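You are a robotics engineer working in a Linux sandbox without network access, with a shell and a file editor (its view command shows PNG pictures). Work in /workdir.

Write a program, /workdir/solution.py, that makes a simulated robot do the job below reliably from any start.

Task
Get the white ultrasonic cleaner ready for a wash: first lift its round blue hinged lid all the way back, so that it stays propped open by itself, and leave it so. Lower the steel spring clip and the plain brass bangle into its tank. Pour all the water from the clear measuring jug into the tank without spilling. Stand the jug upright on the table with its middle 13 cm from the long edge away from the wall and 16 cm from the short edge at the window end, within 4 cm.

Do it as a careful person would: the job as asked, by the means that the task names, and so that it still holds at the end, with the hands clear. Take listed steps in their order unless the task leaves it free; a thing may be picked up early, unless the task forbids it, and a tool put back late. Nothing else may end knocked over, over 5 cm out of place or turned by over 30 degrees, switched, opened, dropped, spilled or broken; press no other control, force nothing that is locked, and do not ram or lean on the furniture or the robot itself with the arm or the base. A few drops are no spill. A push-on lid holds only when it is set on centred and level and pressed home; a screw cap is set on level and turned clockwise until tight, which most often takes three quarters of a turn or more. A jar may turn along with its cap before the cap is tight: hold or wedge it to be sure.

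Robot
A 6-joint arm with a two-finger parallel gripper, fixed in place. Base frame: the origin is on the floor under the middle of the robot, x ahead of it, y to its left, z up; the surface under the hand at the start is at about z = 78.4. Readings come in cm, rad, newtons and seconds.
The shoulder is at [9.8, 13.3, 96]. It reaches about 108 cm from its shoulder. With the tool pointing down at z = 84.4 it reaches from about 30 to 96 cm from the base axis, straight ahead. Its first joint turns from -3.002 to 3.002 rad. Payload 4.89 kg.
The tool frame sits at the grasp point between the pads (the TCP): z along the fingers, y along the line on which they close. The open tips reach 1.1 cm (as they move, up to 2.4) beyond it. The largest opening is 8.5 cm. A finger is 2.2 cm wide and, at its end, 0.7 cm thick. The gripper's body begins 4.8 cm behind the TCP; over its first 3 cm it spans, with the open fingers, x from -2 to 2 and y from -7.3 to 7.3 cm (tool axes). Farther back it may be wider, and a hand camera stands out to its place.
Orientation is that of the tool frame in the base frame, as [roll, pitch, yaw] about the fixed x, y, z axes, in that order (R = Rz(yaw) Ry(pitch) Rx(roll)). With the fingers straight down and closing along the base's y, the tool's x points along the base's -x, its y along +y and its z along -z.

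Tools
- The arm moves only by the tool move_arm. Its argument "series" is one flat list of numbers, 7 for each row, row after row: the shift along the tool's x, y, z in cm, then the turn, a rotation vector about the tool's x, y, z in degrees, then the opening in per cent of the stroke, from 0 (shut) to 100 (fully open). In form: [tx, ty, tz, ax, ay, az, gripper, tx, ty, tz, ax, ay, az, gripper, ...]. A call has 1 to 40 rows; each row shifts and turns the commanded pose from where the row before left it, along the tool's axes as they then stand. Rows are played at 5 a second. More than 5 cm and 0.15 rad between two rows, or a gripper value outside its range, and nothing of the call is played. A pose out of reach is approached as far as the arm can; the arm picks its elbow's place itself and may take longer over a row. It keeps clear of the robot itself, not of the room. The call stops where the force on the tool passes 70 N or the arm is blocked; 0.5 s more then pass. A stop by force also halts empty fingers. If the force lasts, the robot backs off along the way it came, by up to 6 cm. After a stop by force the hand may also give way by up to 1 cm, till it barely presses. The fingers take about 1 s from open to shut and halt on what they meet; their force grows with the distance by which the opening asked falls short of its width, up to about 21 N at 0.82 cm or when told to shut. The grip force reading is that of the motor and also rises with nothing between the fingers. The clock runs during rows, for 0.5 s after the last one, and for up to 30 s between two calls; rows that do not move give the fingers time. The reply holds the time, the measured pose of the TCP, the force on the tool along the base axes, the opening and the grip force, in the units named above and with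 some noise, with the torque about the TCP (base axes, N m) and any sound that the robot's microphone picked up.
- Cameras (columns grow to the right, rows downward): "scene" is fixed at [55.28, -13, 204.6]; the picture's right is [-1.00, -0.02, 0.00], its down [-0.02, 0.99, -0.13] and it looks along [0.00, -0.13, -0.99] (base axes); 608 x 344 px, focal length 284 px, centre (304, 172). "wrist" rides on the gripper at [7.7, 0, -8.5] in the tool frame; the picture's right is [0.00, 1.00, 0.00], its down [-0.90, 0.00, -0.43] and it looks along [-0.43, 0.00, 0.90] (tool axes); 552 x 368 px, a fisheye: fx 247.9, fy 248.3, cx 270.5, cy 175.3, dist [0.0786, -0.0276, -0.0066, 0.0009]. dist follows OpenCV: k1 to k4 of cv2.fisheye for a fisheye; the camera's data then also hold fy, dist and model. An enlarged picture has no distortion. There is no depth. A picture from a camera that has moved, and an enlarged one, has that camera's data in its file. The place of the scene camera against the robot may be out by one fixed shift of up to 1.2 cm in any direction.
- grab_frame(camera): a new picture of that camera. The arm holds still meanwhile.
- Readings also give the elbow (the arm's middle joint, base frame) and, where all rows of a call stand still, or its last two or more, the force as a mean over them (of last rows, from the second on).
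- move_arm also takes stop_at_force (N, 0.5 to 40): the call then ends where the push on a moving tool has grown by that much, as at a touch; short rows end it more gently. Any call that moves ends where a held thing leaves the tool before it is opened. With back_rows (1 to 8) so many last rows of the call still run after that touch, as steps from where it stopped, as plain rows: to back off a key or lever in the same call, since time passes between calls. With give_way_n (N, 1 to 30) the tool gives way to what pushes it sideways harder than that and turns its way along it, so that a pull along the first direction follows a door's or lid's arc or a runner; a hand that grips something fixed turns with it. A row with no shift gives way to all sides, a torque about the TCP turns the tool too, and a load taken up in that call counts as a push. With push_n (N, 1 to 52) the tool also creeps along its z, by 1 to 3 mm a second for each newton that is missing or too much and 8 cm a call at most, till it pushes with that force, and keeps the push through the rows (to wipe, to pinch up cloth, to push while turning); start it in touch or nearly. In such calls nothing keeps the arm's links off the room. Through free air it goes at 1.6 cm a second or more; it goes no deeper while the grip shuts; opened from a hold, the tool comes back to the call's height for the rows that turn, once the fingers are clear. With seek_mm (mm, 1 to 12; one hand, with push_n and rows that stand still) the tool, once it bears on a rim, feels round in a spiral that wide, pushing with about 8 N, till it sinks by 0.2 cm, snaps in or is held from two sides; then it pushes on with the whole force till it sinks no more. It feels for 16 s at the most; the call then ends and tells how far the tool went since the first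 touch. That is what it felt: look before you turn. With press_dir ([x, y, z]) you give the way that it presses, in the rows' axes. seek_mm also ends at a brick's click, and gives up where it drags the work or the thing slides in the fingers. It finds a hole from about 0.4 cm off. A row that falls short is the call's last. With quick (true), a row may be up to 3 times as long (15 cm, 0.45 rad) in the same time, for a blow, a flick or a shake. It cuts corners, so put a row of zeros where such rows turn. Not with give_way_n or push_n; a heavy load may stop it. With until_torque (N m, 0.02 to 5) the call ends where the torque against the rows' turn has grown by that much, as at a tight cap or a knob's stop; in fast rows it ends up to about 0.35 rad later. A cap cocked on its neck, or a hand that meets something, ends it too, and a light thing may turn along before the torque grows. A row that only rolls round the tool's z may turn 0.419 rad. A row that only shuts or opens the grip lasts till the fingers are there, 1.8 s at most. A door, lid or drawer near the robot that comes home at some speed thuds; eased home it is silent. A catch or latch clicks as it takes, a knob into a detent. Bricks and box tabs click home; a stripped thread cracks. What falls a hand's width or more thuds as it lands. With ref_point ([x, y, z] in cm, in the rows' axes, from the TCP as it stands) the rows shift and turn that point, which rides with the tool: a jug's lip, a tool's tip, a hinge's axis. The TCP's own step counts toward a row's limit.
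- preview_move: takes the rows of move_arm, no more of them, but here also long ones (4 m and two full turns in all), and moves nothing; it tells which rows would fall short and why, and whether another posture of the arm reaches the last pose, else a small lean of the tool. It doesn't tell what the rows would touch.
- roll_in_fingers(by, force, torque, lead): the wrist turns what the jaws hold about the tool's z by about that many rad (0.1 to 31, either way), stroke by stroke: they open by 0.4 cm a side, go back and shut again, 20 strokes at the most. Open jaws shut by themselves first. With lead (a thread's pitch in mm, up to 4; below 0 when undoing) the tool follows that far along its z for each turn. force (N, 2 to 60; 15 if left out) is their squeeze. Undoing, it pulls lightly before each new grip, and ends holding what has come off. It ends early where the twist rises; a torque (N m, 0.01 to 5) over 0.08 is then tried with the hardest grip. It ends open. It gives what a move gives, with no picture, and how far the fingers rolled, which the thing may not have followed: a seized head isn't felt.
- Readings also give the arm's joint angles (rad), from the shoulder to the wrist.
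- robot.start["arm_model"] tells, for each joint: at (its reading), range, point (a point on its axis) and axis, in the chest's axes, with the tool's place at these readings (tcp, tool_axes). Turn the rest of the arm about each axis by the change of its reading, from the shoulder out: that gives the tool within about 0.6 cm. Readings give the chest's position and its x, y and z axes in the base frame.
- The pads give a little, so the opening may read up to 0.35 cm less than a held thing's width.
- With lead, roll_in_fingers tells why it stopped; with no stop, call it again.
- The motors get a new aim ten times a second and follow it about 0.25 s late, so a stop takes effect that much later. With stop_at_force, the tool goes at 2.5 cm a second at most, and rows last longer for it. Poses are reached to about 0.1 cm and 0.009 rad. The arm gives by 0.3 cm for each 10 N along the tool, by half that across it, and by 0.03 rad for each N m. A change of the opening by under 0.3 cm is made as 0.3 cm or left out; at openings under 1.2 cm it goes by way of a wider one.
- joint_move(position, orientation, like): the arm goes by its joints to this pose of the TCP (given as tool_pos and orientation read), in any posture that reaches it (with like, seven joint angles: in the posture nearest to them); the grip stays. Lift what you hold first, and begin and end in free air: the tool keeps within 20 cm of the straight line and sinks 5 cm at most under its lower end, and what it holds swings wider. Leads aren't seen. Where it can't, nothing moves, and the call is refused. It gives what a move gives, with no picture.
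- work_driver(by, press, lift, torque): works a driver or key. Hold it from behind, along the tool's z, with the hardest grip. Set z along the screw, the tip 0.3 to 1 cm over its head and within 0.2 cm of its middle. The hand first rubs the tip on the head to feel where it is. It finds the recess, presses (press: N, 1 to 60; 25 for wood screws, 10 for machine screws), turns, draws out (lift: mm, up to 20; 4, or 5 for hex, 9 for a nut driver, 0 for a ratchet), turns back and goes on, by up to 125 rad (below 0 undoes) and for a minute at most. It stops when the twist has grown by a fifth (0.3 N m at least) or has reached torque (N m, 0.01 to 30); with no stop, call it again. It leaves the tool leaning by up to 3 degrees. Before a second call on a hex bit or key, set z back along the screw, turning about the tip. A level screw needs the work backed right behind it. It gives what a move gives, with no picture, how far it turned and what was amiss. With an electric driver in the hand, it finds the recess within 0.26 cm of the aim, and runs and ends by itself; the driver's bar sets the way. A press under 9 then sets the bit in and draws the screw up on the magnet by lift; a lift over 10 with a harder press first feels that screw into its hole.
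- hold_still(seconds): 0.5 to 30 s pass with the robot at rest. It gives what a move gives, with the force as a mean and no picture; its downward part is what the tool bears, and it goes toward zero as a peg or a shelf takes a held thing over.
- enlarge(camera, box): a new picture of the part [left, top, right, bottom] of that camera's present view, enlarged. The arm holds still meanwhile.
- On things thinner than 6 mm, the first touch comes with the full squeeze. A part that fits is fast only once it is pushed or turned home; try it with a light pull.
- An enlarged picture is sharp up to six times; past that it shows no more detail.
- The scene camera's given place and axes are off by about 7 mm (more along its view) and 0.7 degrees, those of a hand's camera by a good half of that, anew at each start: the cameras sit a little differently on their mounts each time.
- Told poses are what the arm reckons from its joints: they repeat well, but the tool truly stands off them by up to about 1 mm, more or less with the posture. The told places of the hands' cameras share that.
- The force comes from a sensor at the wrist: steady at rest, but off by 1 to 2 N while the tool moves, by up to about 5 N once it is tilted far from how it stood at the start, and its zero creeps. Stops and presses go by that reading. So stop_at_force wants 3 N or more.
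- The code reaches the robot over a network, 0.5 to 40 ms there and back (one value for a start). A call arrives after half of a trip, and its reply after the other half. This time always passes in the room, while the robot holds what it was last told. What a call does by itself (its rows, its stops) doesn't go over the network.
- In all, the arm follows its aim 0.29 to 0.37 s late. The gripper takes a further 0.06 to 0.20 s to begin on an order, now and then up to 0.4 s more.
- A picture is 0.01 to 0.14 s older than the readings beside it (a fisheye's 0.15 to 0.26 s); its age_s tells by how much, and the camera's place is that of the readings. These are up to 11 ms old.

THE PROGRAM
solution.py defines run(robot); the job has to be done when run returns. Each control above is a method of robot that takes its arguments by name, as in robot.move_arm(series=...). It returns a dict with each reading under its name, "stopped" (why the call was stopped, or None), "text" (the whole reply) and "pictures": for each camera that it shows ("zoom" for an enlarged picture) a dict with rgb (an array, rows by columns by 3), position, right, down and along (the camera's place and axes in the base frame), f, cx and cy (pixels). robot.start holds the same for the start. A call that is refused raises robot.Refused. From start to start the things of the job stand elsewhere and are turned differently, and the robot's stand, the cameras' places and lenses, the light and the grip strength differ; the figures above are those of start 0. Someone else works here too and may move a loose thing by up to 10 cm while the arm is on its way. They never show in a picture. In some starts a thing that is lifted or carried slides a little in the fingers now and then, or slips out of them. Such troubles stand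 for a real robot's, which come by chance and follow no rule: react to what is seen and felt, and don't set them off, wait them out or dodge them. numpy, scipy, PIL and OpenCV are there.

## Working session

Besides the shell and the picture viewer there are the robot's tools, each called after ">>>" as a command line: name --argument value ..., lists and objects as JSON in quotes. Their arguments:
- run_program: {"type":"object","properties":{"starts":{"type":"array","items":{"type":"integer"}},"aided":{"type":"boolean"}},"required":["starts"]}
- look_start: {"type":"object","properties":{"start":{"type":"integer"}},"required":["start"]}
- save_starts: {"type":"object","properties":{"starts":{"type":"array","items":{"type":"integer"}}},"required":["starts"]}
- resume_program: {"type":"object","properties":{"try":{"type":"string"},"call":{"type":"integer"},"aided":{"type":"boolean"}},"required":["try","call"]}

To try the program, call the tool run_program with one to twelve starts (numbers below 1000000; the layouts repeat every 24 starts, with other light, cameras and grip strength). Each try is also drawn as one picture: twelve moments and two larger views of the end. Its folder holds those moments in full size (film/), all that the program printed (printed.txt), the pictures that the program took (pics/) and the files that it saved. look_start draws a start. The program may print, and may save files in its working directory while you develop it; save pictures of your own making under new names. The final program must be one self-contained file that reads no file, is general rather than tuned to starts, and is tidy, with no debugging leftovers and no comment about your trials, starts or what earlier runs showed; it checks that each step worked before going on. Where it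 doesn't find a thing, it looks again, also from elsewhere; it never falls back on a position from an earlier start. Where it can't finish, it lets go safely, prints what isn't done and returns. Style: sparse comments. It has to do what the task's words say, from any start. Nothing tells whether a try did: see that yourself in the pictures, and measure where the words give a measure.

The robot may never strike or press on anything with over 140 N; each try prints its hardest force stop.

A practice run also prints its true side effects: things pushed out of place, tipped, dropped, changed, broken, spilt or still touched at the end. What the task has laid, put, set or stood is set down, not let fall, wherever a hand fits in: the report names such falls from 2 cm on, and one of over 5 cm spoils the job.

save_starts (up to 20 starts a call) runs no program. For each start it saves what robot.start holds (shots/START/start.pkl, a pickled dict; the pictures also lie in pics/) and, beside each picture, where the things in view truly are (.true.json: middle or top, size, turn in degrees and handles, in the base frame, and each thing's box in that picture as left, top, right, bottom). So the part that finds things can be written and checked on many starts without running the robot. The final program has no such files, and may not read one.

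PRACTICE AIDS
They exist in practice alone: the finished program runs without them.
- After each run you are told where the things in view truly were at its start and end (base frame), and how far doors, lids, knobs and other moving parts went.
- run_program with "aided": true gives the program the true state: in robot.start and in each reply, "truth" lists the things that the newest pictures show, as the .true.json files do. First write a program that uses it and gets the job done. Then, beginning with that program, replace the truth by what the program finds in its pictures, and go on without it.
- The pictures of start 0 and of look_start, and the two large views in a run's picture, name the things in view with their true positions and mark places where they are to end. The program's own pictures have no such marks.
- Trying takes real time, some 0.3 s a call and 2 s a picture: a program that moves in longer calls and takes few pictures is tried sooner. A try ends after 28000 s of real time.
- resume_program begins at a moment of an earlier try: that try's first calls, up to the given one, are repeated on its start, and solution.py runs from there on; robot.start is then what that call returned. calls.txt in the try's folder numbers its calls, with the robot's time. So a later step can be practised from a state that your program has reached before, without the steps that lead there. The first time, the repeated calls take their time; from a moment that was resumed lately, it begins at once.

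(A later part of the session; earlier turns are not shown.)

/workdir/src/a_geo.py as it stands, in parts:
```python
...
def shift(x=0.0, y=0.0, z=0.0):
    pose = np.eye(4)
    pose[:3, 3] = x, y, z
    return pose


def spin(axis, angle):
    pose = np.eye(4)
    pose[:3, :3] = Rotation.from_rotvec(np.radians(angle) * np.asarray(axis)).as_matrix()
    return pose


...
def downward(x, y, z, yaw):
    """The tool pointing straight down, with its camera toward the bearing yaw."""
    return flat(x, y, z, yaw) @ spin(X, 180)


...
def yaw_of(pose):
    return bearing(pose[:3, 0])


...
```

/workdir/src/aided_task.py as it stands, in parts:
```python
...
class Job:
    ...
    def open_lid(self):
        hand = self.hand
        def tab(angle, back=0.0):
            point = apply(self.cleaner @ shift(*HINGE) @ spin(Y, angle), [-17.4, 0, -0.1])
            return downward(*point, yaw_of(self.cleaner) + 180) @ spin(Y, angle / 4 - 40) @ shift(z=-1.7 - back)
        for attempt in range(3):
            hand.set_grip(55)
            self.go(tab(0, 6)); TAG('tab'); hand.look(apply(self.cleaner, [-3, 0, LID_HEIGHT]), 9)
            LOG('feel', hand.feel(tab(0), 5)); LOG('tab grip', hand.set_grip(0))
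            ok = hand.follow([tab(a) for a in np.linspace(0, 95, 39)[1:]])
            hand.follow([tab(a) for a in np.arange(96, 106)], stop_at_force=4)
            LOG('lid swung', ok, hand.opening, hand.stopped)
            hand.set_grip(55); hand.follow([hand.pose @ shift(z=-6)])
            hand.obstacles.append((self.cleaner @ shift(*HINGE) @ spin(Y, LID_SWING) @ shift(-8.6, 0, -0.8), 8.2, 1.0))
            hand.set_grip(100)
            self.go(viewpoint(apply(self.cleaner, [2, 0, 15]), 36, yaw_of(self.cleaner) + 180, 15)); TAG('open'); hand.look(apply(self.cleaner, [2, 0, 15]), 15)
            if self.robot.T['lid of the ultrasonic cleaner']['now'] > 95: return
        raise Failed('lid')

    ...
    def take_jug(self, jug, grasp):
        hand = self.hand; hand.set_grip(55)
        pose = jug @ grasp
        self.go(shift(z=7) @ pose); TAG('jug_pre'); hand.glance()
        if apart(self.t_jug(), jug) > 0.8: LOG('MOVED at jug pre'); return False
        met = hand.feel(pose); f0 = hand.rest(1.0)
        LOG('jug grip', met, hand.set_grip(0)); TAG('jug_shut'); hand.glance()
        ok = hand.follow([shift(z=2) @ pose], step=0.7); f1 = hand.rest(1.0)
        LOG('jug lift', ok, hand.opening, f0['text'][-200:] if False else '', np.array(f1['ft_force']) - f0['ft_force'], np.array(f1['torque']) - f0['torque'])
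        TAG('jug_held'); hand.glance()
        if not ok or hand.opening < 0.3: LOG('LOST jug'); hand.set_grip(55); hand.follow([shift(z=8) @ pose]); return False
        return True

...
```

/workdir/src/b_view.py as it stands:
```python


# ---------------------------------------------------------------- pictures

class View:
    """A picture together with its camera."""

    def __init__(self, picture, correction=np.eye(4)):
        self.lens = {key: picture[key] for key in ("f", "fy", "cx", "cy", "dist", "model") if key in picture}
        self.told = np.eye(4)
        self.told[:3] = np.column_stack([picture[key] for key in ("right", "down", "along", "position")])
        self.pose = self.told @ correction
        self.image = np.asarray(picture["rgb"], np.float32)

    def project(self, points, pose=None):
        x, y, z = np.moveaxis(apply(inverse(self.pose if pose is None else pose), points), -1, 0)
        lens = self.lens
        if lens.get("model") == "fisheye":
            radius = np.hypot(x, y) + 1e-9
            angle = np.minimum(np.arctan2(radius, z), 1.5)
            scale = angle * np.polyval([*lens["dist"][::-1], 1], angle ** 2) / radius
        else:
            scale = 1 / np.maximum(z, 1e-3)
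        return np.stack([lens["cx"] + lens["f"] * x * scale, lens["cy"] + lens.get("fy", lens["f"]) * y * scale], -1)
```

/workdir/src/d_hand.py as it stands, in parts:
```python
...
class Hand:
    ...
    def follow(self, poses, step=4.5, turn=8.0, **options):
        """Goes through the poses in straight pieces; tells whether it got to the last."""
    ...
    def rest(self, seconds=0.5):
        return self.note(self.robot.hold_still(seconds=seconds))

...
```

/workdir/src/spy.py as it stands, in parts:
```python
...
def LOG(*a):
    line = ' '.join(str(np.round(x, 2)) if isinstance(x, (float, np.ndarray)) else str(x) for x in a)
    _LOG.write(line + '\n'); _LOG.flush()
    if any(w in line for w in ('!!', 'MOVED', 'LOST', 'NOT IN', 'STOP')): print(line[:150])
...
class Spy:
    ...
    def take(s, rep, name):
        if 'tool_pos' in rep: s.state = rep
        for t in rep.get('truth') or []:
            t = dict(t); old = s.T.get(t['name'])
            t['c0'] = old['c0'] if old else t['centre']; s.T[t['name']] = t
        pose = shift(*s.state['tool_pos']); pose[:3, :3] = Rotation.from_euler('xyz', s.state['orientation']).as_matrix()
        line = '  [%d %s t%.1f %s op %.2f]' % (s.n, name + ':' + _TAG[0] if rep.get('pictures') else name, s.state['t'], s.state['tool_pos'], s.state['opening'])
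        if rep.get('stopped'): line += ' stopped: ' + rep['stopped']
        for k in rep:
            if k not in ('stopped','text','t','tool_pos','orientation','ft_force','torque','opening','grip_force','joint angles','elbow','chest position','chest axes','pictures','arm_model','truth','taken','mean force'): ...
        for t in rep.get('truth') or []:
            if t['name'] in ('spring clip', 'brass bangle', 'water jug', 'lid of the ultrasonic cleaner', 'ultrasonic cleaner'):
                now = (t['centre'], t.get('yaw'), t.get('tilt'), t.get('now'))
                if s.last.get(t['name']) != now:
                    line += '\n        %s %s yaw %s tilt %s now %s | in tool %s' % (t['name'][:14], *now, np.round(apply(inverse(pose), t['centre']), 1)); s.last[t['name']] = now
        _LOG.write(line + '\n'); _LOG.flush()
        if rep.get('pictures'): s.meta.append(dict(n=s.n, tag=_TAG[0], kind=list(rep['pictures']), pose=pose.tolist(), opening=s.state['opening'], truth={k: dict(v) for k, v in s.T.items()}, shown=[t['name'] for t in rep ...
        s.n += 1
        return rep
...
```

```bash
cd /workdir; sed -i "s/if k not in ('stopped'/if 'joints allow' not in k and 'times;' not in k and k not in ('stopped'/" src/spy.py; sed 's/joints allow.*//; s/ [0-9.]* times;.*//' runs/010_start0/log.txt | grep -v hold_still | awk '/:tab/{f=1} f' | cut -c1-170
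```

```text
  [52 enlarge:tab t67.2 [48.59, -24.04, 94.95] op 4.73]
  [53 move_arm t71.0 [52.44, -24.08, 90.3] op 4.73] 
feel False
  [54 move_arm t72.9 [52.43, -24.11, 90.3] op 3.19] 
tab grip 3.19
  [55 move_arm t81.2 [72.04, -23.88, 107.92] op 3.19] 
        lid of the ult [72.0, -23.8, 97.3] yaw None tilt None now 96.6 | in tool [ 2.9  0.  10.2]
        ultrasonic cle [61.6, -23.9, 83.4] yaw -90.0 tilt 0 now None | in tool [16.7 -0.1 20.7]
  [56 move_arm t82.3 [72.2, -24.0, 107.88] op 3.19] stopped: stopped in row 3: the force on the tool changed by as much as was asked; the commanded pose now lies on the r
        lid of the ult [72.1, -23.9, 97.3] yaw None tilt None now 97.1 | in tool [ 3.1  0.  10.1]
        ultrasonic cle [61.6, -23.9, 83.3] yaw -90.0 tilt 0 now None | in tool [17.   0.  20.6]
lid swung True 3.19 stopped in row 3: the force on the tool changed by as much as was asked; the commanded pose now lies on the row's line, as far along as the tool got
  [57 move_arm t83.6 [72.18, -23.99, 107.89] op 4.64] 
        lid of the ult [72.1, -23.9, 97.3] yaw None tilt None now 97.0 | in tool [ 3.   0.  10.1]
  [58 move_arm t84.6 [70.44, -24.03, 113.63] op 4.64] 
  [59 move_arm t86.1 [70.46, -24.04, 113.64] op 8.51] 
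  [60 move_arm t88.4 [51.17, -24.03, 114.12] op 8.51] 
  [62 enlarge:open t89.4 [51.18, -24.03, 114.12] op 8.51]
  [63 move_arm t90.2 [51.18, -24.02, 114.12] op 8.51] 
  [64 move_arm t92.3 [61.01, -24.04, 105.11] op 8.51] 
  [66 enlarge:tank t93.3 [61.0, -24.04, 105.12] op 8.51]
  [67 move_arm t94.8 [61.0, -24.04, 105.12] op 4.73] 
  [68 move_arm t99.2 [77.15, 25.68, 94.85] op 4.73] 
  [70 grab_frame:clip_hi t100.2 [77.15, 25.66, 94.87] op 4.73]
  [72 enlarge:clip_hi t101.3 [77.15, 25.66, 94.87] op 4.73]
  [73 move_arm t102.5 [77.26, 25.68, 84.89] op 4.73] 
  [75 enlarge:clip_lo t103.5 [77.25, 25.68, 84.87] op 4.73]
  [76 move_arm t104.4 [77.29, 25.67, 82.41] op 4.73] 
  [77 move_arm t106.4 [77.31, 25.68, 80.66] op 4.73] stopped: stopped in row 7: the force on the tool changed by as much as was asked; the commanded pose now lies on the 
touch True -0.24
  [78 move_arm t107.2 [77.31, 25.69, 80.96] op 4.73] 
  [79 move_arm t108.7 [77.32, 25.7, 81.01] op 2.29] 
        spring clip [75.5, 26.5, 78.8] yaw -89.0 tilt 1 now None | in tool [2.  0.4 2.2]
clip grip 2.29
  [80 move_arm t109.7 [77.26, 25.7, 83.93] op 2.29] 
        spring clip [75.4, 26.5, 81.7] yaw -89.0 tilt 1 now None | in tool [2.  0.4 2.2]
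lift True 2.29
  [81 move_arm t111.2 [77.27, 25.69, 94.99] op 2.29] 
        spring clip [75.4, 26.5, 92.8] yaw -89.0 tilt 1 now None | in tool [2.  0.4 2.2]
        spring clip [75.5, 26.5, 92.8] yaw -89.0 tilt 1 now None | in tool [1.9 0.4 2.2]
  [83 enlarge:clip_held t112.2 [77.29, 25.69, 94.98] op 2.29]
  [84 move_arm t115.3 [62.0, -4.0, 95.11] op 2.29] 
        spring clip [60.1, -3.6, 92.9] yaw -77.0 tilt 2 now None | in tool [1.9 0.4 2.2]
  [85 move_arm t117.5 [64.41, -24.04, 95.05] op 2.29] 
        spring clip [62.5, -23.6, 92.9] yaw -77.0 tilt 2 now None | in tool [1.9 0.4 2.2]
  [87 enlarge:clip_over t118.5 [64.41, -24.0, 95.05] op 2.29]
  [88 move_arm t119.4 [64.38, -23.99, 91.95] op 2.29] 
        spring clip [62.5, -23.6, 89.8] yaw -77.0 tilt 2 now None | in tool [1.9 0.4 2.2]
  [89 move_arm t124.0 [64.38, -24.0, 85.06] op 2.29] stopped: stopped in row 20: the force on the tool changed by as much as was asked; the commanded pose now lies on the
        spring clip [62.5, -23.6, 82.9] yaw -77.0 tilt 2 now None | in tool [1.9 0.4 2.2]
tank touch True 85.06 2.29
  [90 move_arm t124.8 [64.37, -24.01, 85.13] op 2.29] 
  [91 move_arm t126.1 [64.37, -24.01, 85.13] op 3.52] 
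        spring clip [62.6, -23.6, 82.8] yaw -77.0 tilt 1 now None | in tool [1.8 0.4 2.3]
  [92 move_arm t127.5 [64.37, -23.98, 95.1] op 3.52] 
  [93 move_arm t129.2 [64.38, -23.99, 95.09] op 8.51] 
  [94 move_arm t131.2 [61.08, -23.96, 105.18] op 8.51] 
  [96 enlarge:clip_in t132.2 [61.07, -23.95, 105.2] op 8.51]
  [97 move_arm t133.9 [61.07, -23.95, 105.2] op 3.04] 
  [98 move_arm t136.8 [39.48, -18.8, 94.3] op 3.04] 
  [100 grab_frame:bangle_hi t137.8 [39.49, -18.79, 94.32] op 3.04]
  [102 enlarge:bangle_hi t138.8 [39.49, -18.79, 94.32] op 3.04]
  [103 move_arm t140.2 [39.52, -18.89, 84.44] op 3.04] 
  [105 enlarge:bangle_lo t141.2 [39.49, -18.9, 84.45] op 3.04]
  [106 move_arm t142.1 [39.47, -18.79, 81.93] op 3.04] 
  [107 move_arm t143.9 [39.5, -18.82, 80.35] op 3.04] stopped: stopped in row 7: the force on the tool changed by as much as was asked; the commanded pose now lies on the
touch True -0.05
  [108 move_arm t144.7 [39.48, -18.83, 80.67] op 3.04] 
  [109 move_arm t146.0 [39.49, -18.83, 80.68] op 1.03] 
        brass bangle [39.6, -21.6, 78.4] yaw 151.0 tilt 0 now None | in tool [-0.1 -2.8  2.3]
bangle grip 1.03
  [110 move_arm t147.1 [39.49, -18.87, 83.67] op 1.03] 
        brass bangle [39.6, -21.7, 81.4] yaw 151.0 tilt 0 now None | in tool [-0.1 -2.8  2.3]
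lift True 1.03
  [111 move_arm t148.5 [39.46, -18.85, 94.95] op 1.03] 
        brass bangle [39.6, -21.7, 92.7] yaw 151.0 tilt 0 now None | in tool [-0.2 -2.9  2.2]
  [113 enlarge:bangle_held t149.5 [39.47, -18.86, 94.94] op 1.03]
  [114 move_arm t152.0 [63.43, -22.01, 95.06] op 1.03] 
        brass bangle [63.6, -24.8, 92.8] yaw 151.0 tilt 1 now None | in tool [-0.2 -2.8  2.3]
        brass bangle [63.6, -24.8, 92.8] yaw 152.0 tilt 1 now None | in tool [-0.2 -2.8  2.3]
  [116 enlarge:bangle_over t153.0 [63.4, -22.02, 95.07] op 1.03]
  [117 move_arm t153.9 [63.46, -22.15, 92.02] op 1.03] 
        brass bangle [63.6, -24.9, 89.8] yaw 151.0 tilt 1 now None | in tool [-0.1 -2.8  2.2]
  [118 move_arm t157.2 [63.43, -22.13, 87.33] op 1.03] stopped: stopped in row 14: the force on the tool changed by as much as was asked; the commanded pose now lies on t
        lid of the ult [72.1, -23.9, 97.3] yaw None tilt None now 97.1 | in tool [-8.7 -1.8 -9.9]
        brass bangle [63.6, -24.9, 85.1] yaw 151.0 tilt 1 now None | in tool [-0.2 -2.8  2.2]
tank touch True 87.33 1.03
  [119 move_arm t158.1 [63.41, -22.13, 87.49] op 1.03] 
        brass bangle [63.6, -24.9, 85.2] yaw 152.0 tilt 1 now None | in tool [-0.2 -2.8  2.3]
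  [120 move_arm t159.2 [63.42, -22.15, 87.49] op 2.16] 
        brass bangle [63.7, -24.7, 83.6] yaw 149.0 tilt 13 now None | in tool [-0.3 -2.5  3.9]
  [121 move_arm t160.6 [63.38, -22.03, 95.0] op 2.16] 
  [122 move_arm t162.3 [63.39, -22.03, 94.99] op 8.51] 
  [123 move_arm t164.3 [60.95, -24.02, 105.16] op 8.51] 
  [125 enlarge:bangle_in t165.3 [60.95, -24.01, 105.15] op 8.51]
  [126 move_arm t166.2 [60.95, -24.01, 105.15] op 8.51] 
  [127 move_arm t169.1 [66.99, -42.48, 112.11] op 8.51] 
  [129 grab_frame:jug0 t170.1 [66.99, -42.47, 112.13] op 8.51]
  [131 enlarge:jug0 t171.1 [66.99, -42.47, 112.13] op 8.51]
  [132 move_arm t174.0 [67.76, -32.69, 109.25] op 8.51] 
  [134 enlarge:jug1 t175.0 [67.77, -32.71, 109.24] op 8.51]
  [135 move_arm t179.7 [58.2, -46.54, 109.26] op 8.51] 
  [137 enlarge:jug2 t180.7 [58.21, -46.53, 109.26] op 8.51]
direct False
stage plan (65, 0, 1, 0, 0.4133843086582587)
  [138 move_arm t182.3 [58.22, -46.59, 109.29] op 4.73] 
  [139 move_arm t186.2 [64.0, -44.63, 97.3] op 4.73] 
  [141 grab_frame:jug_pre t187.2 [63.99, -44.64, 97.33] op 4.73]
  [142 move_arm t191.5 [64.12, -44.66, 90.28] op 4.73] 
  [144 move_arm t194.4 [64.12, -44.68, 90.3] op 0.53] 
jug grip False 0.53
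  [146 grab_frame:jug_shut t195.4 [64.12, -44.68, 90.3] op 0.53]
  [147 move_arm t196.7 [64.11, -44.66, 92.29] op 0.53] 
        water jug [70.4, -45.7, 87.1] yaw -63.0 tilt 1 now None | in tool [ 1.3 -5.9  5.5]
jug lift True 0.53  [ 0.4  0.4 -2.9] [-0.06  0.22 -0.03]
  [150 grab_frame:jug_held t199.2 [64.11, -44.67, 92.27] op 0.53]
  [151 move_arm t207.9 [43.79, -35.23, 103.75] op 0.53] 
        water jug [37.6, -34.6, 98.6] yaw 123.0 tilt 1 now None | in tool [ 1.5 -5.7  5.5]
  [152 move_arm t209.8 [39.25, -37.4, 103.74] op 0.53] 
        water jug [34.3, -33.6, 98.6] yaw 90.0 tilt 1 now None | in tool [ 1.4 -5.8  5.5]
carried True
  [154 grab_frame:jug_carried t210.8 [39.24, -37.44, 103.74] op 0.53]
  [155 move_arm t212.4 [39.32, -37.44, 92.81] op 0.53] 
        water jug [34.4, -33.5, 87.6] yaw 90.0 tilt 1 now None | in tool [ 1.5 -5.8  5.5]
  [157 grab_frame:jug_down t213.4 [39.32, -37.43, 92.82] op 0.53]
  [159 move_arm t217.2 [39.24, -37.45, 90.35] op 0.53] stopped: stopped in row 8: the force on the tool changed by as much as was asked; the commanded pose now lies on th
        water jug [34.3, -33.5, 85.3] yaw 90.0 tilt 0 now None | in tool [ 1.5 -5.8  5.5]
jug down True 0.05
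  [160 move_arm t218.6 [39.24, -37.45, 90.35] op 4.29] 
        water jug [34.3, -33.5, 85.2] yaw 90.0 tilt 0 now None | in tool [ 1.5 -5.8  5.6]
  [161 move_arm t219.9 [39.24, -37.4, 97.39] op 4.29] 
weight [ 0.3 -0.5  1.9]
  [163 move_arm t222.8 [39.24, -37.41, 97.37] op 8.51] 
  [164 move_arm t226.1 [32.02, -32.08, 112.0] op 8.51] 
  [166 grab_frame:jug0 t227.1 [32.02, -32.09, 112.0] op 8.51]
  [168 enlarge:jug0 t228.1 [32.02, -32.09, 112.0] op 8.51]
  [169 move_arm t231.2 [35.5, -23.19, 109.24] op 8.51] 
  [171 enlarge:jug1 t232.2 [35.5, -23.2, 109.25] op 8.51]
  [172 move_arm t237.5 [22.43, -33.55, 109.4] op 8.51] 
  [174 enlarge:jug2 t238.5 [22.44, -33.55, 109.4] op 8.51]
direct True
  [175 move_arm t239.9 [22.44, -33.55, 109.4] op 4.73] 
  [176 move_arm t244.4 [28.44, -34.88, 97.3] op 4.73] 
  [178 grab_frame:jug_pre t245.4 [28.42, -34.87, 97.3] op 4.73]
  [179 move_arm t249.7 [28.51, -34.96, 90.22] op 4.73] 
  [181 move_arm t252.9 [28.51, -34.95, 90.22] op 0.55] 
        water jug [34.2, -33.7, 85.3] yaw 88.0 tilt 0 now None | in tool [3.  5.4 4.5]
jug grip False 0.55
  [183 grab_frame:jug_shut t253.9 [28.51, -34.95, 90.22] op 0.55]
  [184 move_arm t255.1 [28.49, -34.96, 92.32] op 0.55] 
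        water jug [34.2, -33.6, 87.4] yaw 88.0 tilt 1 now None | in tool [3.1 5.4 4.5]
        water jug [34.2, -33.7, 87.4] yaw 88.0 tilt 1 now None | in tool [3.  5.4 4.5]
jug lift True 0.55  [-0.2 -0.3 -4.3] [-0.03  0.12 -0.03]
  [187 grab_frame:jug_held t257.6 [28.49, -34.97, 92.31] op 0.55]
  [188 move_arm t262.5 [56.42, -11.73, 103.75] op 0.55] 
        water jug [62.1, -10.4, 98.8] yaw 88.0 tilt 1 now None | in tool [3.1 5.3 4.5]
carried True
  [190 grab_frame:pour0 t263.5 [56.42, -11.75, 103.73] op 0.55]
  [191 move_arm t267.2 [56.33, -14.54, 100.71] op 0.59] 
        water jug [62.0, -10.1, 98.1] yaw 87.0 tilt 45 now None | in tool [3.  5.4 4.5]
tilt 45 True [0.5, -0.8, -2.3] [-0.05, 0.19, 0.01]
  [194 grab_frame:pour45 t269.2 [56.33, -14.53, 100.73] op 0.59]
  [195 move_arm t277.9 [56.3, -17.57, 97.82] op 0.59] 
        water jug [62.0, -12.4, 97.8] yaw 81.0 tilt 76 now None | in tool [3.  5.4 4.6]
tilt 75.25 True [0.3, -1.7, -3.0] [0.03, 0.1, -0.02]
  [198 grab_frame:pour75 t279.9 [56.29, -17.58, 97.82] op 0.59]
  [199 move_arm t285.8 [56.52, -20.15, 98.87] op 0.59] 
        lid of the ult [72.1, -23.9, 97.3] yaw None tilt None now 97.2 | in tool [-2.2 15.8 -2.4]
        water jug [62.2, -15.2, 100.5] yaw -63.0 tilt 95 now None | in tool [3.  5.4 4.6]
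tilt 94.75 True [-0.1, -2.3, -2.8] [0.11, 0.01, -0.07]
  [202 grab_frame:pour94 t287.8 [56.52, -20.15, 98.87] op 0.59]
  [203 move_arm t289.9 [56.44, -21.59, 98.99] op 0.59] 
        water jug [62.2, -17.2, 101.6] yaw -82.0 tilt 107 now None | in tool [3.  5.4 4.6]
tilt 107 True [0.2, -1.7, -2.5] [-0.01, 0.01, -0.04]
  [206 grab_frame:pour107 t291.9 [56.44, -21.58, 98.98] op 0.59]
  [208 move_arm t299.4 [56.3, -11.84, 103.8] op 0.55] 
        water jug [61.9, -10.5, 98.9] yaw 88.0 tilt 1 now None | in tool [3.  5.3 4.5]
  [210 grab_frame:poured t300.4 [56.3, -11.83, 103.79] op 0.55]
  [211 move_arm t304.9 [27.26, -49.8, 104.02] op 0.55] 
        water jug [33.0, -48.5, 99.1] yaw 88.0 tilt 0 now None | in tool [3.  5.4 4.5]
carried True
  [212 move_arm t306.6 [27.3, -49.68, 92.81] op 0.55] 
        water jug [33.0, -48.4, 87.9] yaw 88.0 tilt 1 now None | in tool [3.  5.4 4.5]
  [214 grab_frame:jug_down t307.6 [27.3, -49.69, 92.78] op 0.55]
  [216 move_arm t311.4 [27.19, -49.77, 90.21] op 0.55] stopped: stopped in row 9: the force on the tool changed by as much as was asked; the commanded pose now lies on th
        water jug [32.9, -48.5, 85.3] yaw 88.0 tilt 1 now None | in tool [3.  5.4 4.5]
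jug down True -0.09
  [217 move_arm t312.9 [27.19, -49.77, 90.21] op 4.29] 
        water jug [32.9, -48.4, 85.2] yaw 88.0 tilt 0 now None | in tool [3.1 5.4 4.6]
  [218 move_arm t314.1 [27.2, -49.73, 97.24] op 4.29] 
weight [0.1 0.3 0.5]
  [220 move_arm t317.1 [27.2, -49.74, 97.22] op 8.51] 
  [221 move_arm t320.1 [31.24, -46.65, 112.0] op 8.51] 
  [223 grab_frame:end0 t321.1 [31.24, -46.65, 111.99] op 8.51]
  [225 enlarge:end0 t322.2 [31.24, -46.65, 111.99] op 8.51]
  [226 move_arm t325.0 [36.35, -38.29, 109.22] op 8.51] 
  [228 enlarge:end1 t326.0 [36.34, -38.31, 109.23] op 8.51]
  [229 move_arm t330.9 [21.65, -46.36, 109.32] op 8.51] 
  [231 enlarge:end2 t331.9 [21.66, -46.35, 109.32] op 8.51]
```

View /workdir/runs/010_start0/film.png

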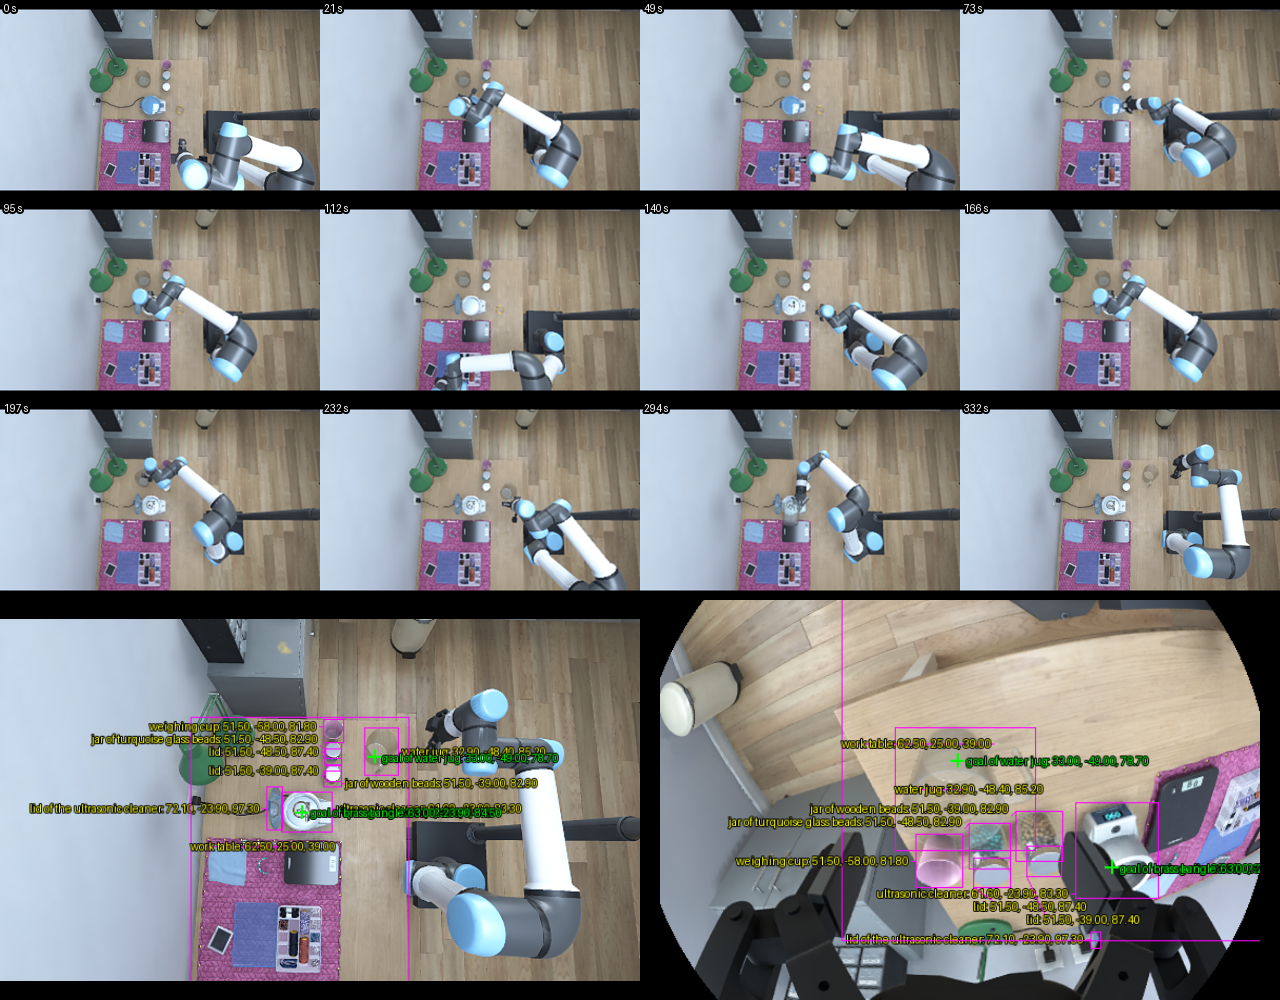

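```bash
cd /workdir && python - <<'E'
s=open('src/aided_task.py').read()
s=s.replace("""[-17.4, 0, -0.1])
            return downward(*point, yaw_of(self.cleaner) + 180) @ spin(Y, angle / 4 - 40) @ shift(z=-1.7 - back)""","""[-17.05, 0, -0.05])
            return downward(*point, yaw_of(self.cleaner) + 180) @ spin(Y, angle / 4 - 40) @ shift(0.4, 0, -1.9 - back)""")
s=s.replace("""            ok = hand.follow([tab(a) for a in np.linspace(0, 95, 39)[1:]])
            hand.follow([tab(a) for a in np.arange(96, 106)], stop_at_force=4)
""","""            ok = hand.follow([tab(a) for a in [*np.linspace(0, 96, 33)[1:], 98, 99.5, 101, 102]]); LOG('lid force', hand.rest()['mean force'])
""")
s=s.replace("['ft_force']","['mean force']")
open('src/aided_task.py','w').write(s)
E
cat src/a_geo.py src/b_view.py src/d_hand.py src/spy.py src/aided_task.py > solution.py
```

```text
(no output)
```

>>> run_program --starts '[1,2,3,4,5,6,7,8]' --aided true

```text
start 1: the program ran to its end; ended at 269 s after 194 calls; force stops 0; side effects: none; picture: runs/011_start1/film.png
truly, at the start (base frame, cm): lid of the ultrasonic cleaner middle [72.0, 24.0, 89.0], turned to -0.0 degrees (shut 0.0, open 102.0); ultrasonic cleaner middle [71.1, 23.1, 83.3], turned -45.0 degrees; brass bangle middle [47.9, -2.3, 78.4], turned 4.0 degrees; water jug middle [99.8, 8.0, 85.2], turned -168.0 degrees; work table middle [37.1, 58.3, 39.0], turned -45.0 degrees
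truly, at the end (base frame, cm): lid of the ultrasonic cleaner middle [79.0, 31.0, 97.2], turned to 101.7 degrees (shut 0.0, open 102.0); ultrasonic cleaner middle [71.2, 23.1, 83.3], turned -44.0 degrees; water jug middle [68.4, -15.1, 85.2], turned 127.0 degrees; work table middle [37.1, 58.3, 39.0], turned -45.0 degrees; lid middle [81.3, -1.4, 87.4], turned -45.0 degrees; lid middle [74.6, 5.3, 87.4], turned -45.0 degrees; jar of turquoise glass beads middle [81.3, -1.4, 82.9], turned -45.0 degrees; jar of wooden beads middle [74.6, 5.3, 82.9], turned -45.0 degrees; weighing cup middle [88.0, -8.1, 81.8], turned -45.0 degrees
truly, parts that move: lid of the ultrasonic cleaner turns from 0 (shut) to 102 (open) degrees: -0 at the start, -0 to 101.7 on the way, 101.7 at the end; start key of the ultrasonic cleaner slides from 0 (shut) to 2 (open) mm: -0 at the start, -0 to -0 on the way, -0 at the end; bead scale tare button slides from 0 (shut) to 2 (open) mm: -0 at the start, -0 to -0 on the way, -0 at the end; start key of the UV lamp slides from 0 (shut) to 2 (open) mm: -0 at the start, -0 to -0 on the way, -0 at the end; jaw of the spring clip turns from 0 (shut) to 32 (open) degrees: -0 at the start, -0 to -0 on the way, -0 at the end; desk lamp switch slides from 0 (shut) to 2 (open) mm: -0 at the start, -0 to -0 on the way, -0 at the end

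start 2: the program ran to its end; ended at 282 s after 194 calls; force stops 0; side effects: none; picture: runs/011_start2/film.png
truly, at the start (base frame, cm): lid of the ultrasonic cleaner middle [62.9, -29.0, 89.0], turned to -0.0 degrees (shut 0.0, open 102.0); spring clip middle [75.5, 21.3, 78.8], turned -90.0 degrees; ultrasonic cleaner middle [61.6, -29.0, 83.3], turned -90.0 degrees; brass bangle middle [41.2, -36.4, 78.4], turned 118.0 degrees; water jug middle [68.0, -58.1, 85.2], turned 24.0 degrees; work table middle [62.5, 20.0, 39.0], turned -90.0 degrees
truly, at the end (base frame, cm): lid of the ultrasonic cleaner middle [72.7, -29.0, 97.2], turned to 102.0 degrees (shut 0.0, open 102.0); ultrasonic cleaner middle [61.6, -29.0, 83.3], turned -90.0 degrees; water jug middle [32.5, -54.7, 85.2], turned 79.0 degrees; work table middle [62.5, 20.0, 39.0], turned -90.0 degrees; lid middle [51.5, -53.5, 87.4], turned -90.0 degrees; lid middle [51.5, -44.0, 87.4], turned -90.0 degrees; jar of turquoise glass beads middle [51.5, -53.5, 82.9], turned -90.0 degrees; jar of wooden beads middle [51.5, -44.0, 82.9], turned -90.0 degrees; weighing cup middle [51.5, -63.0, 81.8], turned -90.0 degrees
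truly, parts that move: lid of the ultrasonic cleaner turns from 0 (shut) to 102 (open) degrees: -0 at the start, -0 to 102 on the way, 102 at the end; start key of the ultrasonic cleaner slides from 0 (shut) to 2 (open) mm: -0 at the start, -0 to -0 on the way, -0 at the end; bead scale tare button slides from 0 (shut) to 2 (open) mm: -0 at the start, -0 to -0 on the way, -0 at the end; start key of the UV lamp slides from 0 (shut) to 2 (open) mm: -0 at the start, -0 to -0 on the way, -0 at the end; jaw of the spring clip turns from 0 (shut) to 32 (open) degrees: -0 at the start, -0 to -0 on the way, -0 at the end; desk lamp switch slides from 0 (shut) to 2 (open) mm: -0 at the start, -0 to -0 on the way, -0 at the end

start 3: the program ran to its end; ended at 279 s after 194 calls; force stops 0; side effects: none; picture: runs/011_start3/film.png
truly, at the start (base frame, cm): lid of the ultrasonic cleaner middle [68.5, 34.6, 89.0], turned to -0.0 degrees (shut 0.0, open 102.0); spring clip middle [41.8, 79.1, 78.8], turned -45.0 degrees; ultrasonic cleaner middle [67.6, 33.7, 83.3], turned -45.0 degrees; brass bangle middle [42.8, 21.6, 78.4], turned -158.0 degrees; water jug middle [92.2, 24.3, 85.2], turned 177.0 degrees; work table middle [33.6, 68.9, 39.0], turned -45.0 degrees
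truly, at the end (base frame, cm): lid of the ultrasonic cleaner middle [75.5, 41.5, 97.2], turned to 102.0 degrees (shut 0.0, open 102.0); ultrasonic cleaner middle [67.6, 33.7, 83.3], turned -45.0 degrees; water jug middle [65.3, -5.0, 85.2], turned 124.0 degrees; work table middle [33.6, 68.9, 39.0], turned -45.0 degrees; lid middle [77.8, 9.2, 87.4], turned -45.0 degrees; lid middle [71.1, 15.9, 87.4], turned -45.0 degrees; jar of turquoise glass beads middle [77.8, 9.2, 82.9], turned -45.0 degrees; jar of wooden beads middle [71.1, 15.9, 82.9], turned -45.0 degrees; weighing cup middle [84.5, 2.5, 81.8], turned -45.0 degrees
truly, parts that move: lid of the ultrasonic cleaner turns from 0 (shut) to 102 (open) degrees: -0 at the start, -0 to 102 on the way, 102 at the end; start key of the ultrasonic cleaner slides from 0 (shut) to 2 (open) mm: -0 at the start, -0 to -0 on the way, -0 at the end; bead scale tare button slides from 0 (shut) to 2 (open) mm: -0 at the start, -0 to -0 on the way, -0 at the end; start key of the UV lamp slides from 0 (shut) to 2 (open) mm: -0 at the start, -0 to -0 on the way, -0 at the end; jaw of the spring clip turns from 0 (shut) to 32 (open) degrees: -0 at the start, -0 to -0 on the way, -0 at the end; desk lamp switch slides from 0 (shut) to 2 (open) mm: -0 at the start, -0 to -0 on the way, -0 at the end

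start 4: the program ran to its end; ended at 279 s after 194 calls; force stops 0; side effects: none; picture: runs/011_start4/film.png
truly, at the start (base frame, cm): lid of the ultrasonic cleaner middle [62.9, -24.0, 89.0], turned to -0.0 degrees (shut 0.0, open 102.0); ultrasonic cleaner middle [61.6, -24.0, 83.3], turned -90.0 degrees; brass bangle middle [28.0, -30.5, 78.4], turned 5.0 degrees; water jug middle [68.4, -55.8, 85.2], turned 104.0 degrees; work table middle [62.5, 25.0, 39.0], turned -90.0 degrees
truly, at the end (base frame, cm): lid of the ultrasonic cleaner middle [72.8, -24.0, 97.2], turned to 102.0 degrees (shut 0.0, open 102.0); ultrasonic cleaner middle [61.6, -24.0, 83.3], turned -90.0 degrees; water jug middle [31.8, -52.1, 85.2], turned 52.0 degrees; work table middle [62.5, 25.0, 39.0], turned -90.0 degrees; lid middle [51.5, -48.5, 87.4], turned -90.0 degrees; lid middle [51.5, -39.0, 87.4], turned -90.0 degrees; jar of turquoise glass beads middle [51.5, -48.5, 82.9], turned -90.0 degrees; jar of wooden beads middle [51.5, -39.0, 82.9], turned -90.0 degrees; weighing cup middle [51.5, -58.0, 81.8], turned -90.0 degrees
truly, parts that move: lid of the ultrasonic cleaner turns from 0 (shut) to 102 (open) degrees: -0 at the start, -0 to 102 on the way, 102 at the end; start key of the ultrasonic cleaner slides from 0 (shut) to 2 (open) mm: -0 at the start, -0 to -0 on the way, -0 at the end; bead scale tare button slides from 0 (shut) to 2 (open) mm: -0 at the start, -0 to -0 on the way, -0 at the end; start key of the UV lamp slides from 0 (shut) to 2 (open) mm: -0 at the start, -0 to -0 on the way, -0 at the end; jaw of the spring clip turns from 0 (shut) to 32 (open) degrees: -0 at the start, -0 to -0 on the way, -0 at the end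; desk lamp switch slides from 0 (shut) to 2 (open) mm: -0 at the start, -0 to -0 on the way, -0 at the end

start 5: the program ran to its end; ended at 279 s after 194 calls; force stops 0; side effects: none; picture: runs/011_start5/film.png
truly, at the start (base frame, cm): lid of the ultrasonic cleaner middle [68.5, 27.5, 89.0], turned to -0.0 degrees (shut 0.0, open 102.0); spring clip middle [41.8, 72.0, 78.8], turned -45.0 degrees; ultrasonic cleaner middle [67.6, 26.6, 83.3], turned -45.0 degrees; brass bangle middle [33.9, 7.2, 78.4], turned -10.0 degrees; water jug middle [95.0, 14.5, 85.2], turned 148.0 degrees; work table middle [33.6, 61.9, 39.0], turned -45.0 degrees; bead scale tare button middle [49.1, 29.3, 80.3], slid to -0.0 (shut 0.0, open 0.2); start key of the ultrasonic cleaner middle [61.7, 20.7, 83.1], slid to -0.0 (shut 0.0, open 0.2); bead scale middle [51.2, 39.3, 79.3], turned -45.0 degrees
truly, at the end (base frame, cm): lid of the ultrasonic cleaner middle [75.5, 34.6, 97.2], turned to 102.0 degrees (shut 0.0, open 102.0); ultrasonic cleaner middle [67.7, 26.6, 83.3], turned -44.0 degrees; water jug middle [64.4, -11.1, 85.2], turned 134.0 degrees; work table middle [33.6, 61.9, 39.0], turned -45.0 degrees; lid middle [77.8, 2.2, 87.4], turned -45.0 degrees; lid middle [71.1, 8.9, 87.4], turned -45.0 degrees; jar of turquoise glass beads middle [77.8, 2.2, 82.9], turned -45.0 degrees; jar of wooden beads middle [71.1, 8.9, 82.9], turned -45.0 degrees; weighing cup middle [84.5, -4.6, 81.8], turned -45.0 degrees
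truly, parts that move: lid of the ultrasonic cleaner turns from 0 (shut) to 102 (open) degrees: -0 at the start, -0 to 102 on the way, 102 at the end; bead scale tare button slides from 0 (shut) to 2 (open) mm: -0 at the start, -0 to -0 on the way, -0 at the end; start key of the ultrasonic cleaner slides from 0 (shut) to 2 (open) mm: -0 at the start, -0 to -0 on the way, -0 at the end; start key of the UV lamp slides from 0 (shut) to 2 (open) mm: -0 at the start, -0 to -0 on the way, -0 at the end; jaw of the spring clip turns from 0 (shut) to 32 (open) degrees: -0 at the start, -0 to -0 on the way, -0 at the end; desk lamp switch slides from 0 (shut) to 2 (open) mm: -0 at the start, -0 to -0 on the way, -0 at the end

start 6: the program ran to its end; ended at 325 s after 230 calls; force stops 0; side effects: none; picture: runs/011_start6/film.png
truly, at the start (base frame, cm): lid of the ultrasonic cleaner middle [68.5, 27.5, 89.0], turned to -0.0 degrees (shut 0.0, open 102.0); ultrasonic cleaner middle [67.6, 26.6, 83.3], turned -45.0 degrees; brass bangle middle [53.7, -0.7, 78.4], turned -68.0 degrees; water jug middle [99.2, 9.3, 85.2], turned -140.0 degrees; work table middle [33.6, 61.9, 39.0], turned -45.0 degrees
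truly, at the end (base frame, cm): lid of the ultrasonic cleaner middle [75.4, 34.5, 97.2], turned to 102.0 degrees (shut 0.0, open 102.0); ultrasonic cleaner middle [67.6, 26.6, 83.3], turned -45.0 degrees; water jug middle [64.2, -11.0, 85.2], turned 136.0 degrees; work table middle [33.6, 61.9, 39.0], turned -45.0 degrees; lid middle [77.8, 2.1, 87.4], turned -45.0 degrees; lid middle [71.1, 8.8, 87.4], turned -45.0 degrees; jar of turquoise glass beads middle [77.8, 2.1, 82.9], turned -45.0 degrees; jar of wooden beads middle [71.1, 8.8, 82.9], turned -45.0 degrees; weighing cup middle [84.5, -4.6, 81.8], turned -45.0 degrees
truly, parts that move: lid of the ultrasonic cleaner turns from 0 (shut) to 102 (open) degrees: -0 at the start, -0 to 102 on the way, 102 at the end; start key of the ultrasonic cleaner slides from 0 (shut) to 2 (open) mm: -0 at the start, -0 to -0 on the way, -0 at the end; bead scale tare button slides from 0 (shut) to 2 (open) mm: -0 at the start, -0 to -0 on the way, -0 at the end; start key of the UV lamp slides from 0 (shut) to 2 (open) mm: -0 at the start, -0 to -0 on the way, -0 at the end; jaw of the spring clip turns from 0 (shut) to 32 (open) degrees: -0 at the start, -0 to -0 on the way, -0 at the end; desk lamp switch slides from 0 (shut) to 2 (open) mm: -0 at the start, -0 to -0 on the way, -0 at the end

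start 7: the program ran to its end; ended at 270 s after 194 calls; force stops 0; side effects: none; picture: runs/011_start7/film.png
truly, at the start (base frame, cm): lid of the ultrasonic cleaner middle [65.0, 31.0, 89.0], turned to -0.0 degrees (shut 0.0, open 102.0); ultrasonic cleaner middle [64.1, 30.1, 83.3], turned -45.0 degrees; brass bangle middle [53.7, 9.5, 78.4], turned 100.0 degrees; water jug middle [87.8, 21.1, 85.2], turned 159.0 degrees; work table middle [30.1, 65.4, 39.0], turned -45.0 degrees
truly, at the end (base frame, cm): lid of the ultrasonic cleaner middle [71.9, 38.0, 97.2], turned to 102.0 degrees (shut 0.0, open 102.0); ultrasonic cleaner middle [64.1, 30.1, 83.3], turned -45.0 degrees; water jug middle [61.4, -8.1, 85.2], turned 128.0 degrees; work table middle [30.1, 65.4, 39.0], turned -45.0 degrees; lid middle [74.2, 5.7, 87.4], turned -45.0 degrees; lid middle [67.5, 12.4, 87.4], turned -45.0 degrees; jar of turquoise glass beads middle [74.2, 5.7, 82.9], turned -45.0 degrees; jar of wooden beads middle [67.5, 12.4, 82.9], turned -45.0 degrees; weighing cup middle [81.0, -1.1, 81.8], turned -45.0 degrees
truly, parts that move: lid of the ultrasonic cleaner turns from 0 (shut) to 102 (open) degrees: -0 at the start, -0 to 102 on the way, 102 at the end; start key of the ultrasonic cleaner slides from 0 (shut) to 2 (open) mm: -0 at the start, -0 to -0 on the way, -0 at the end; bead scale tare button slides from 0 (shut) to 2 (open) mm: -0 at the start, -0 to -0 on the way, -0 at the end; start key of the UV lamp slides from 0 (shut) to 2 (open) mm: -0 at the start, -0 to -0 on the way, -0 at the end; jaw of the spring clip turns from 0 (shut) to 32 (open) degrees: -0 at the start, -0 to -0 on the way, -0 at the end; desk lamp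 switch slides from 0 (shut) to 2 (open) mm: -0 at the start, -0 to -0 on the way, -0 at the end

start 8: the program ran to its end; ended at 231 s after 201 calls; force stops 0; side effects: none; picture: runs/011_start8/film.png
truly, at the start (base frame, cm): lid of the ultrasonic cleaner middle [62.9, -29.0, 89.0], turned to -0.0 degrees (shut 0.0, open 102.0); ultrasonic cleaner middle [61.6, -29.0, 83.3], turned -90.0 degrees; brass bangle middle [25.8, -17.4, 78.4], turned 6.0 degrees; water jug middle [72.1, -48.1, 85.2], turned -151.0 degrees; work table middle [62.5, 20.0, 39.0], turned -90.0 degrees
truly, at the end (base frame, cm): lid of the ultrasonic cleaner middle [72.8, -29.0, 97.2], turned to 101.6 degrees (shut 0.0, open 102.0); ultrasonic cleaner middle [61.7, -29.2, 83.3], turned -89.0 degrees; brass bangle middle [25.8, -17.4, 78.4], turned 6.0 degrees; water jug middle [72.1, -48.1, 85.2], turned -151.0 degrees; work table middle [62.5, 20.0, 39.0], turned -90.0 degrees; bead scale tare button middle [50.4, -14.0, 80.3], slid to -0.0 (shut 0.0, open 0.2); bead scale middle [59.0, -8.5, 79.3], turned -90.0 degrees; lid middle [51.5, -44.0, 87.4], turned -90.0 degrees; jar of wooden beads middle [51.5, -44.0, 82.9], turned -90.0 degrees
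truly, parts that move: lid of the ultrasonic cleaner turns from 0 (shut) to 102 (open) degrees: -0 at the start, -0 to 102 on the way, 101.6 at the end; start key of the ultrasonic cleaner slides from 0 (shut) to 2 (open) mm: -0 at the start, -0 to -0 on the way, -0 at the end; bead scale tare button slides from 0 (shut) to 2 (open) mm: -0 at the start, -0 to -0 on the way, -0 at the end; start key of the UV lamp slides from 0 (shut) to 2 (open) mm: -0 at the start, -0 to -0 on the way, -0 at the end; jaw of the spring clip turns from 0 (shut) to 32 (open) degrees: -0 at the start, -0 to -0 on the way, -0 at the end
LOST at lift
LOST at lift
LOST at lift
LOST at lift
LOST at lift
!! FAILED bangle
```

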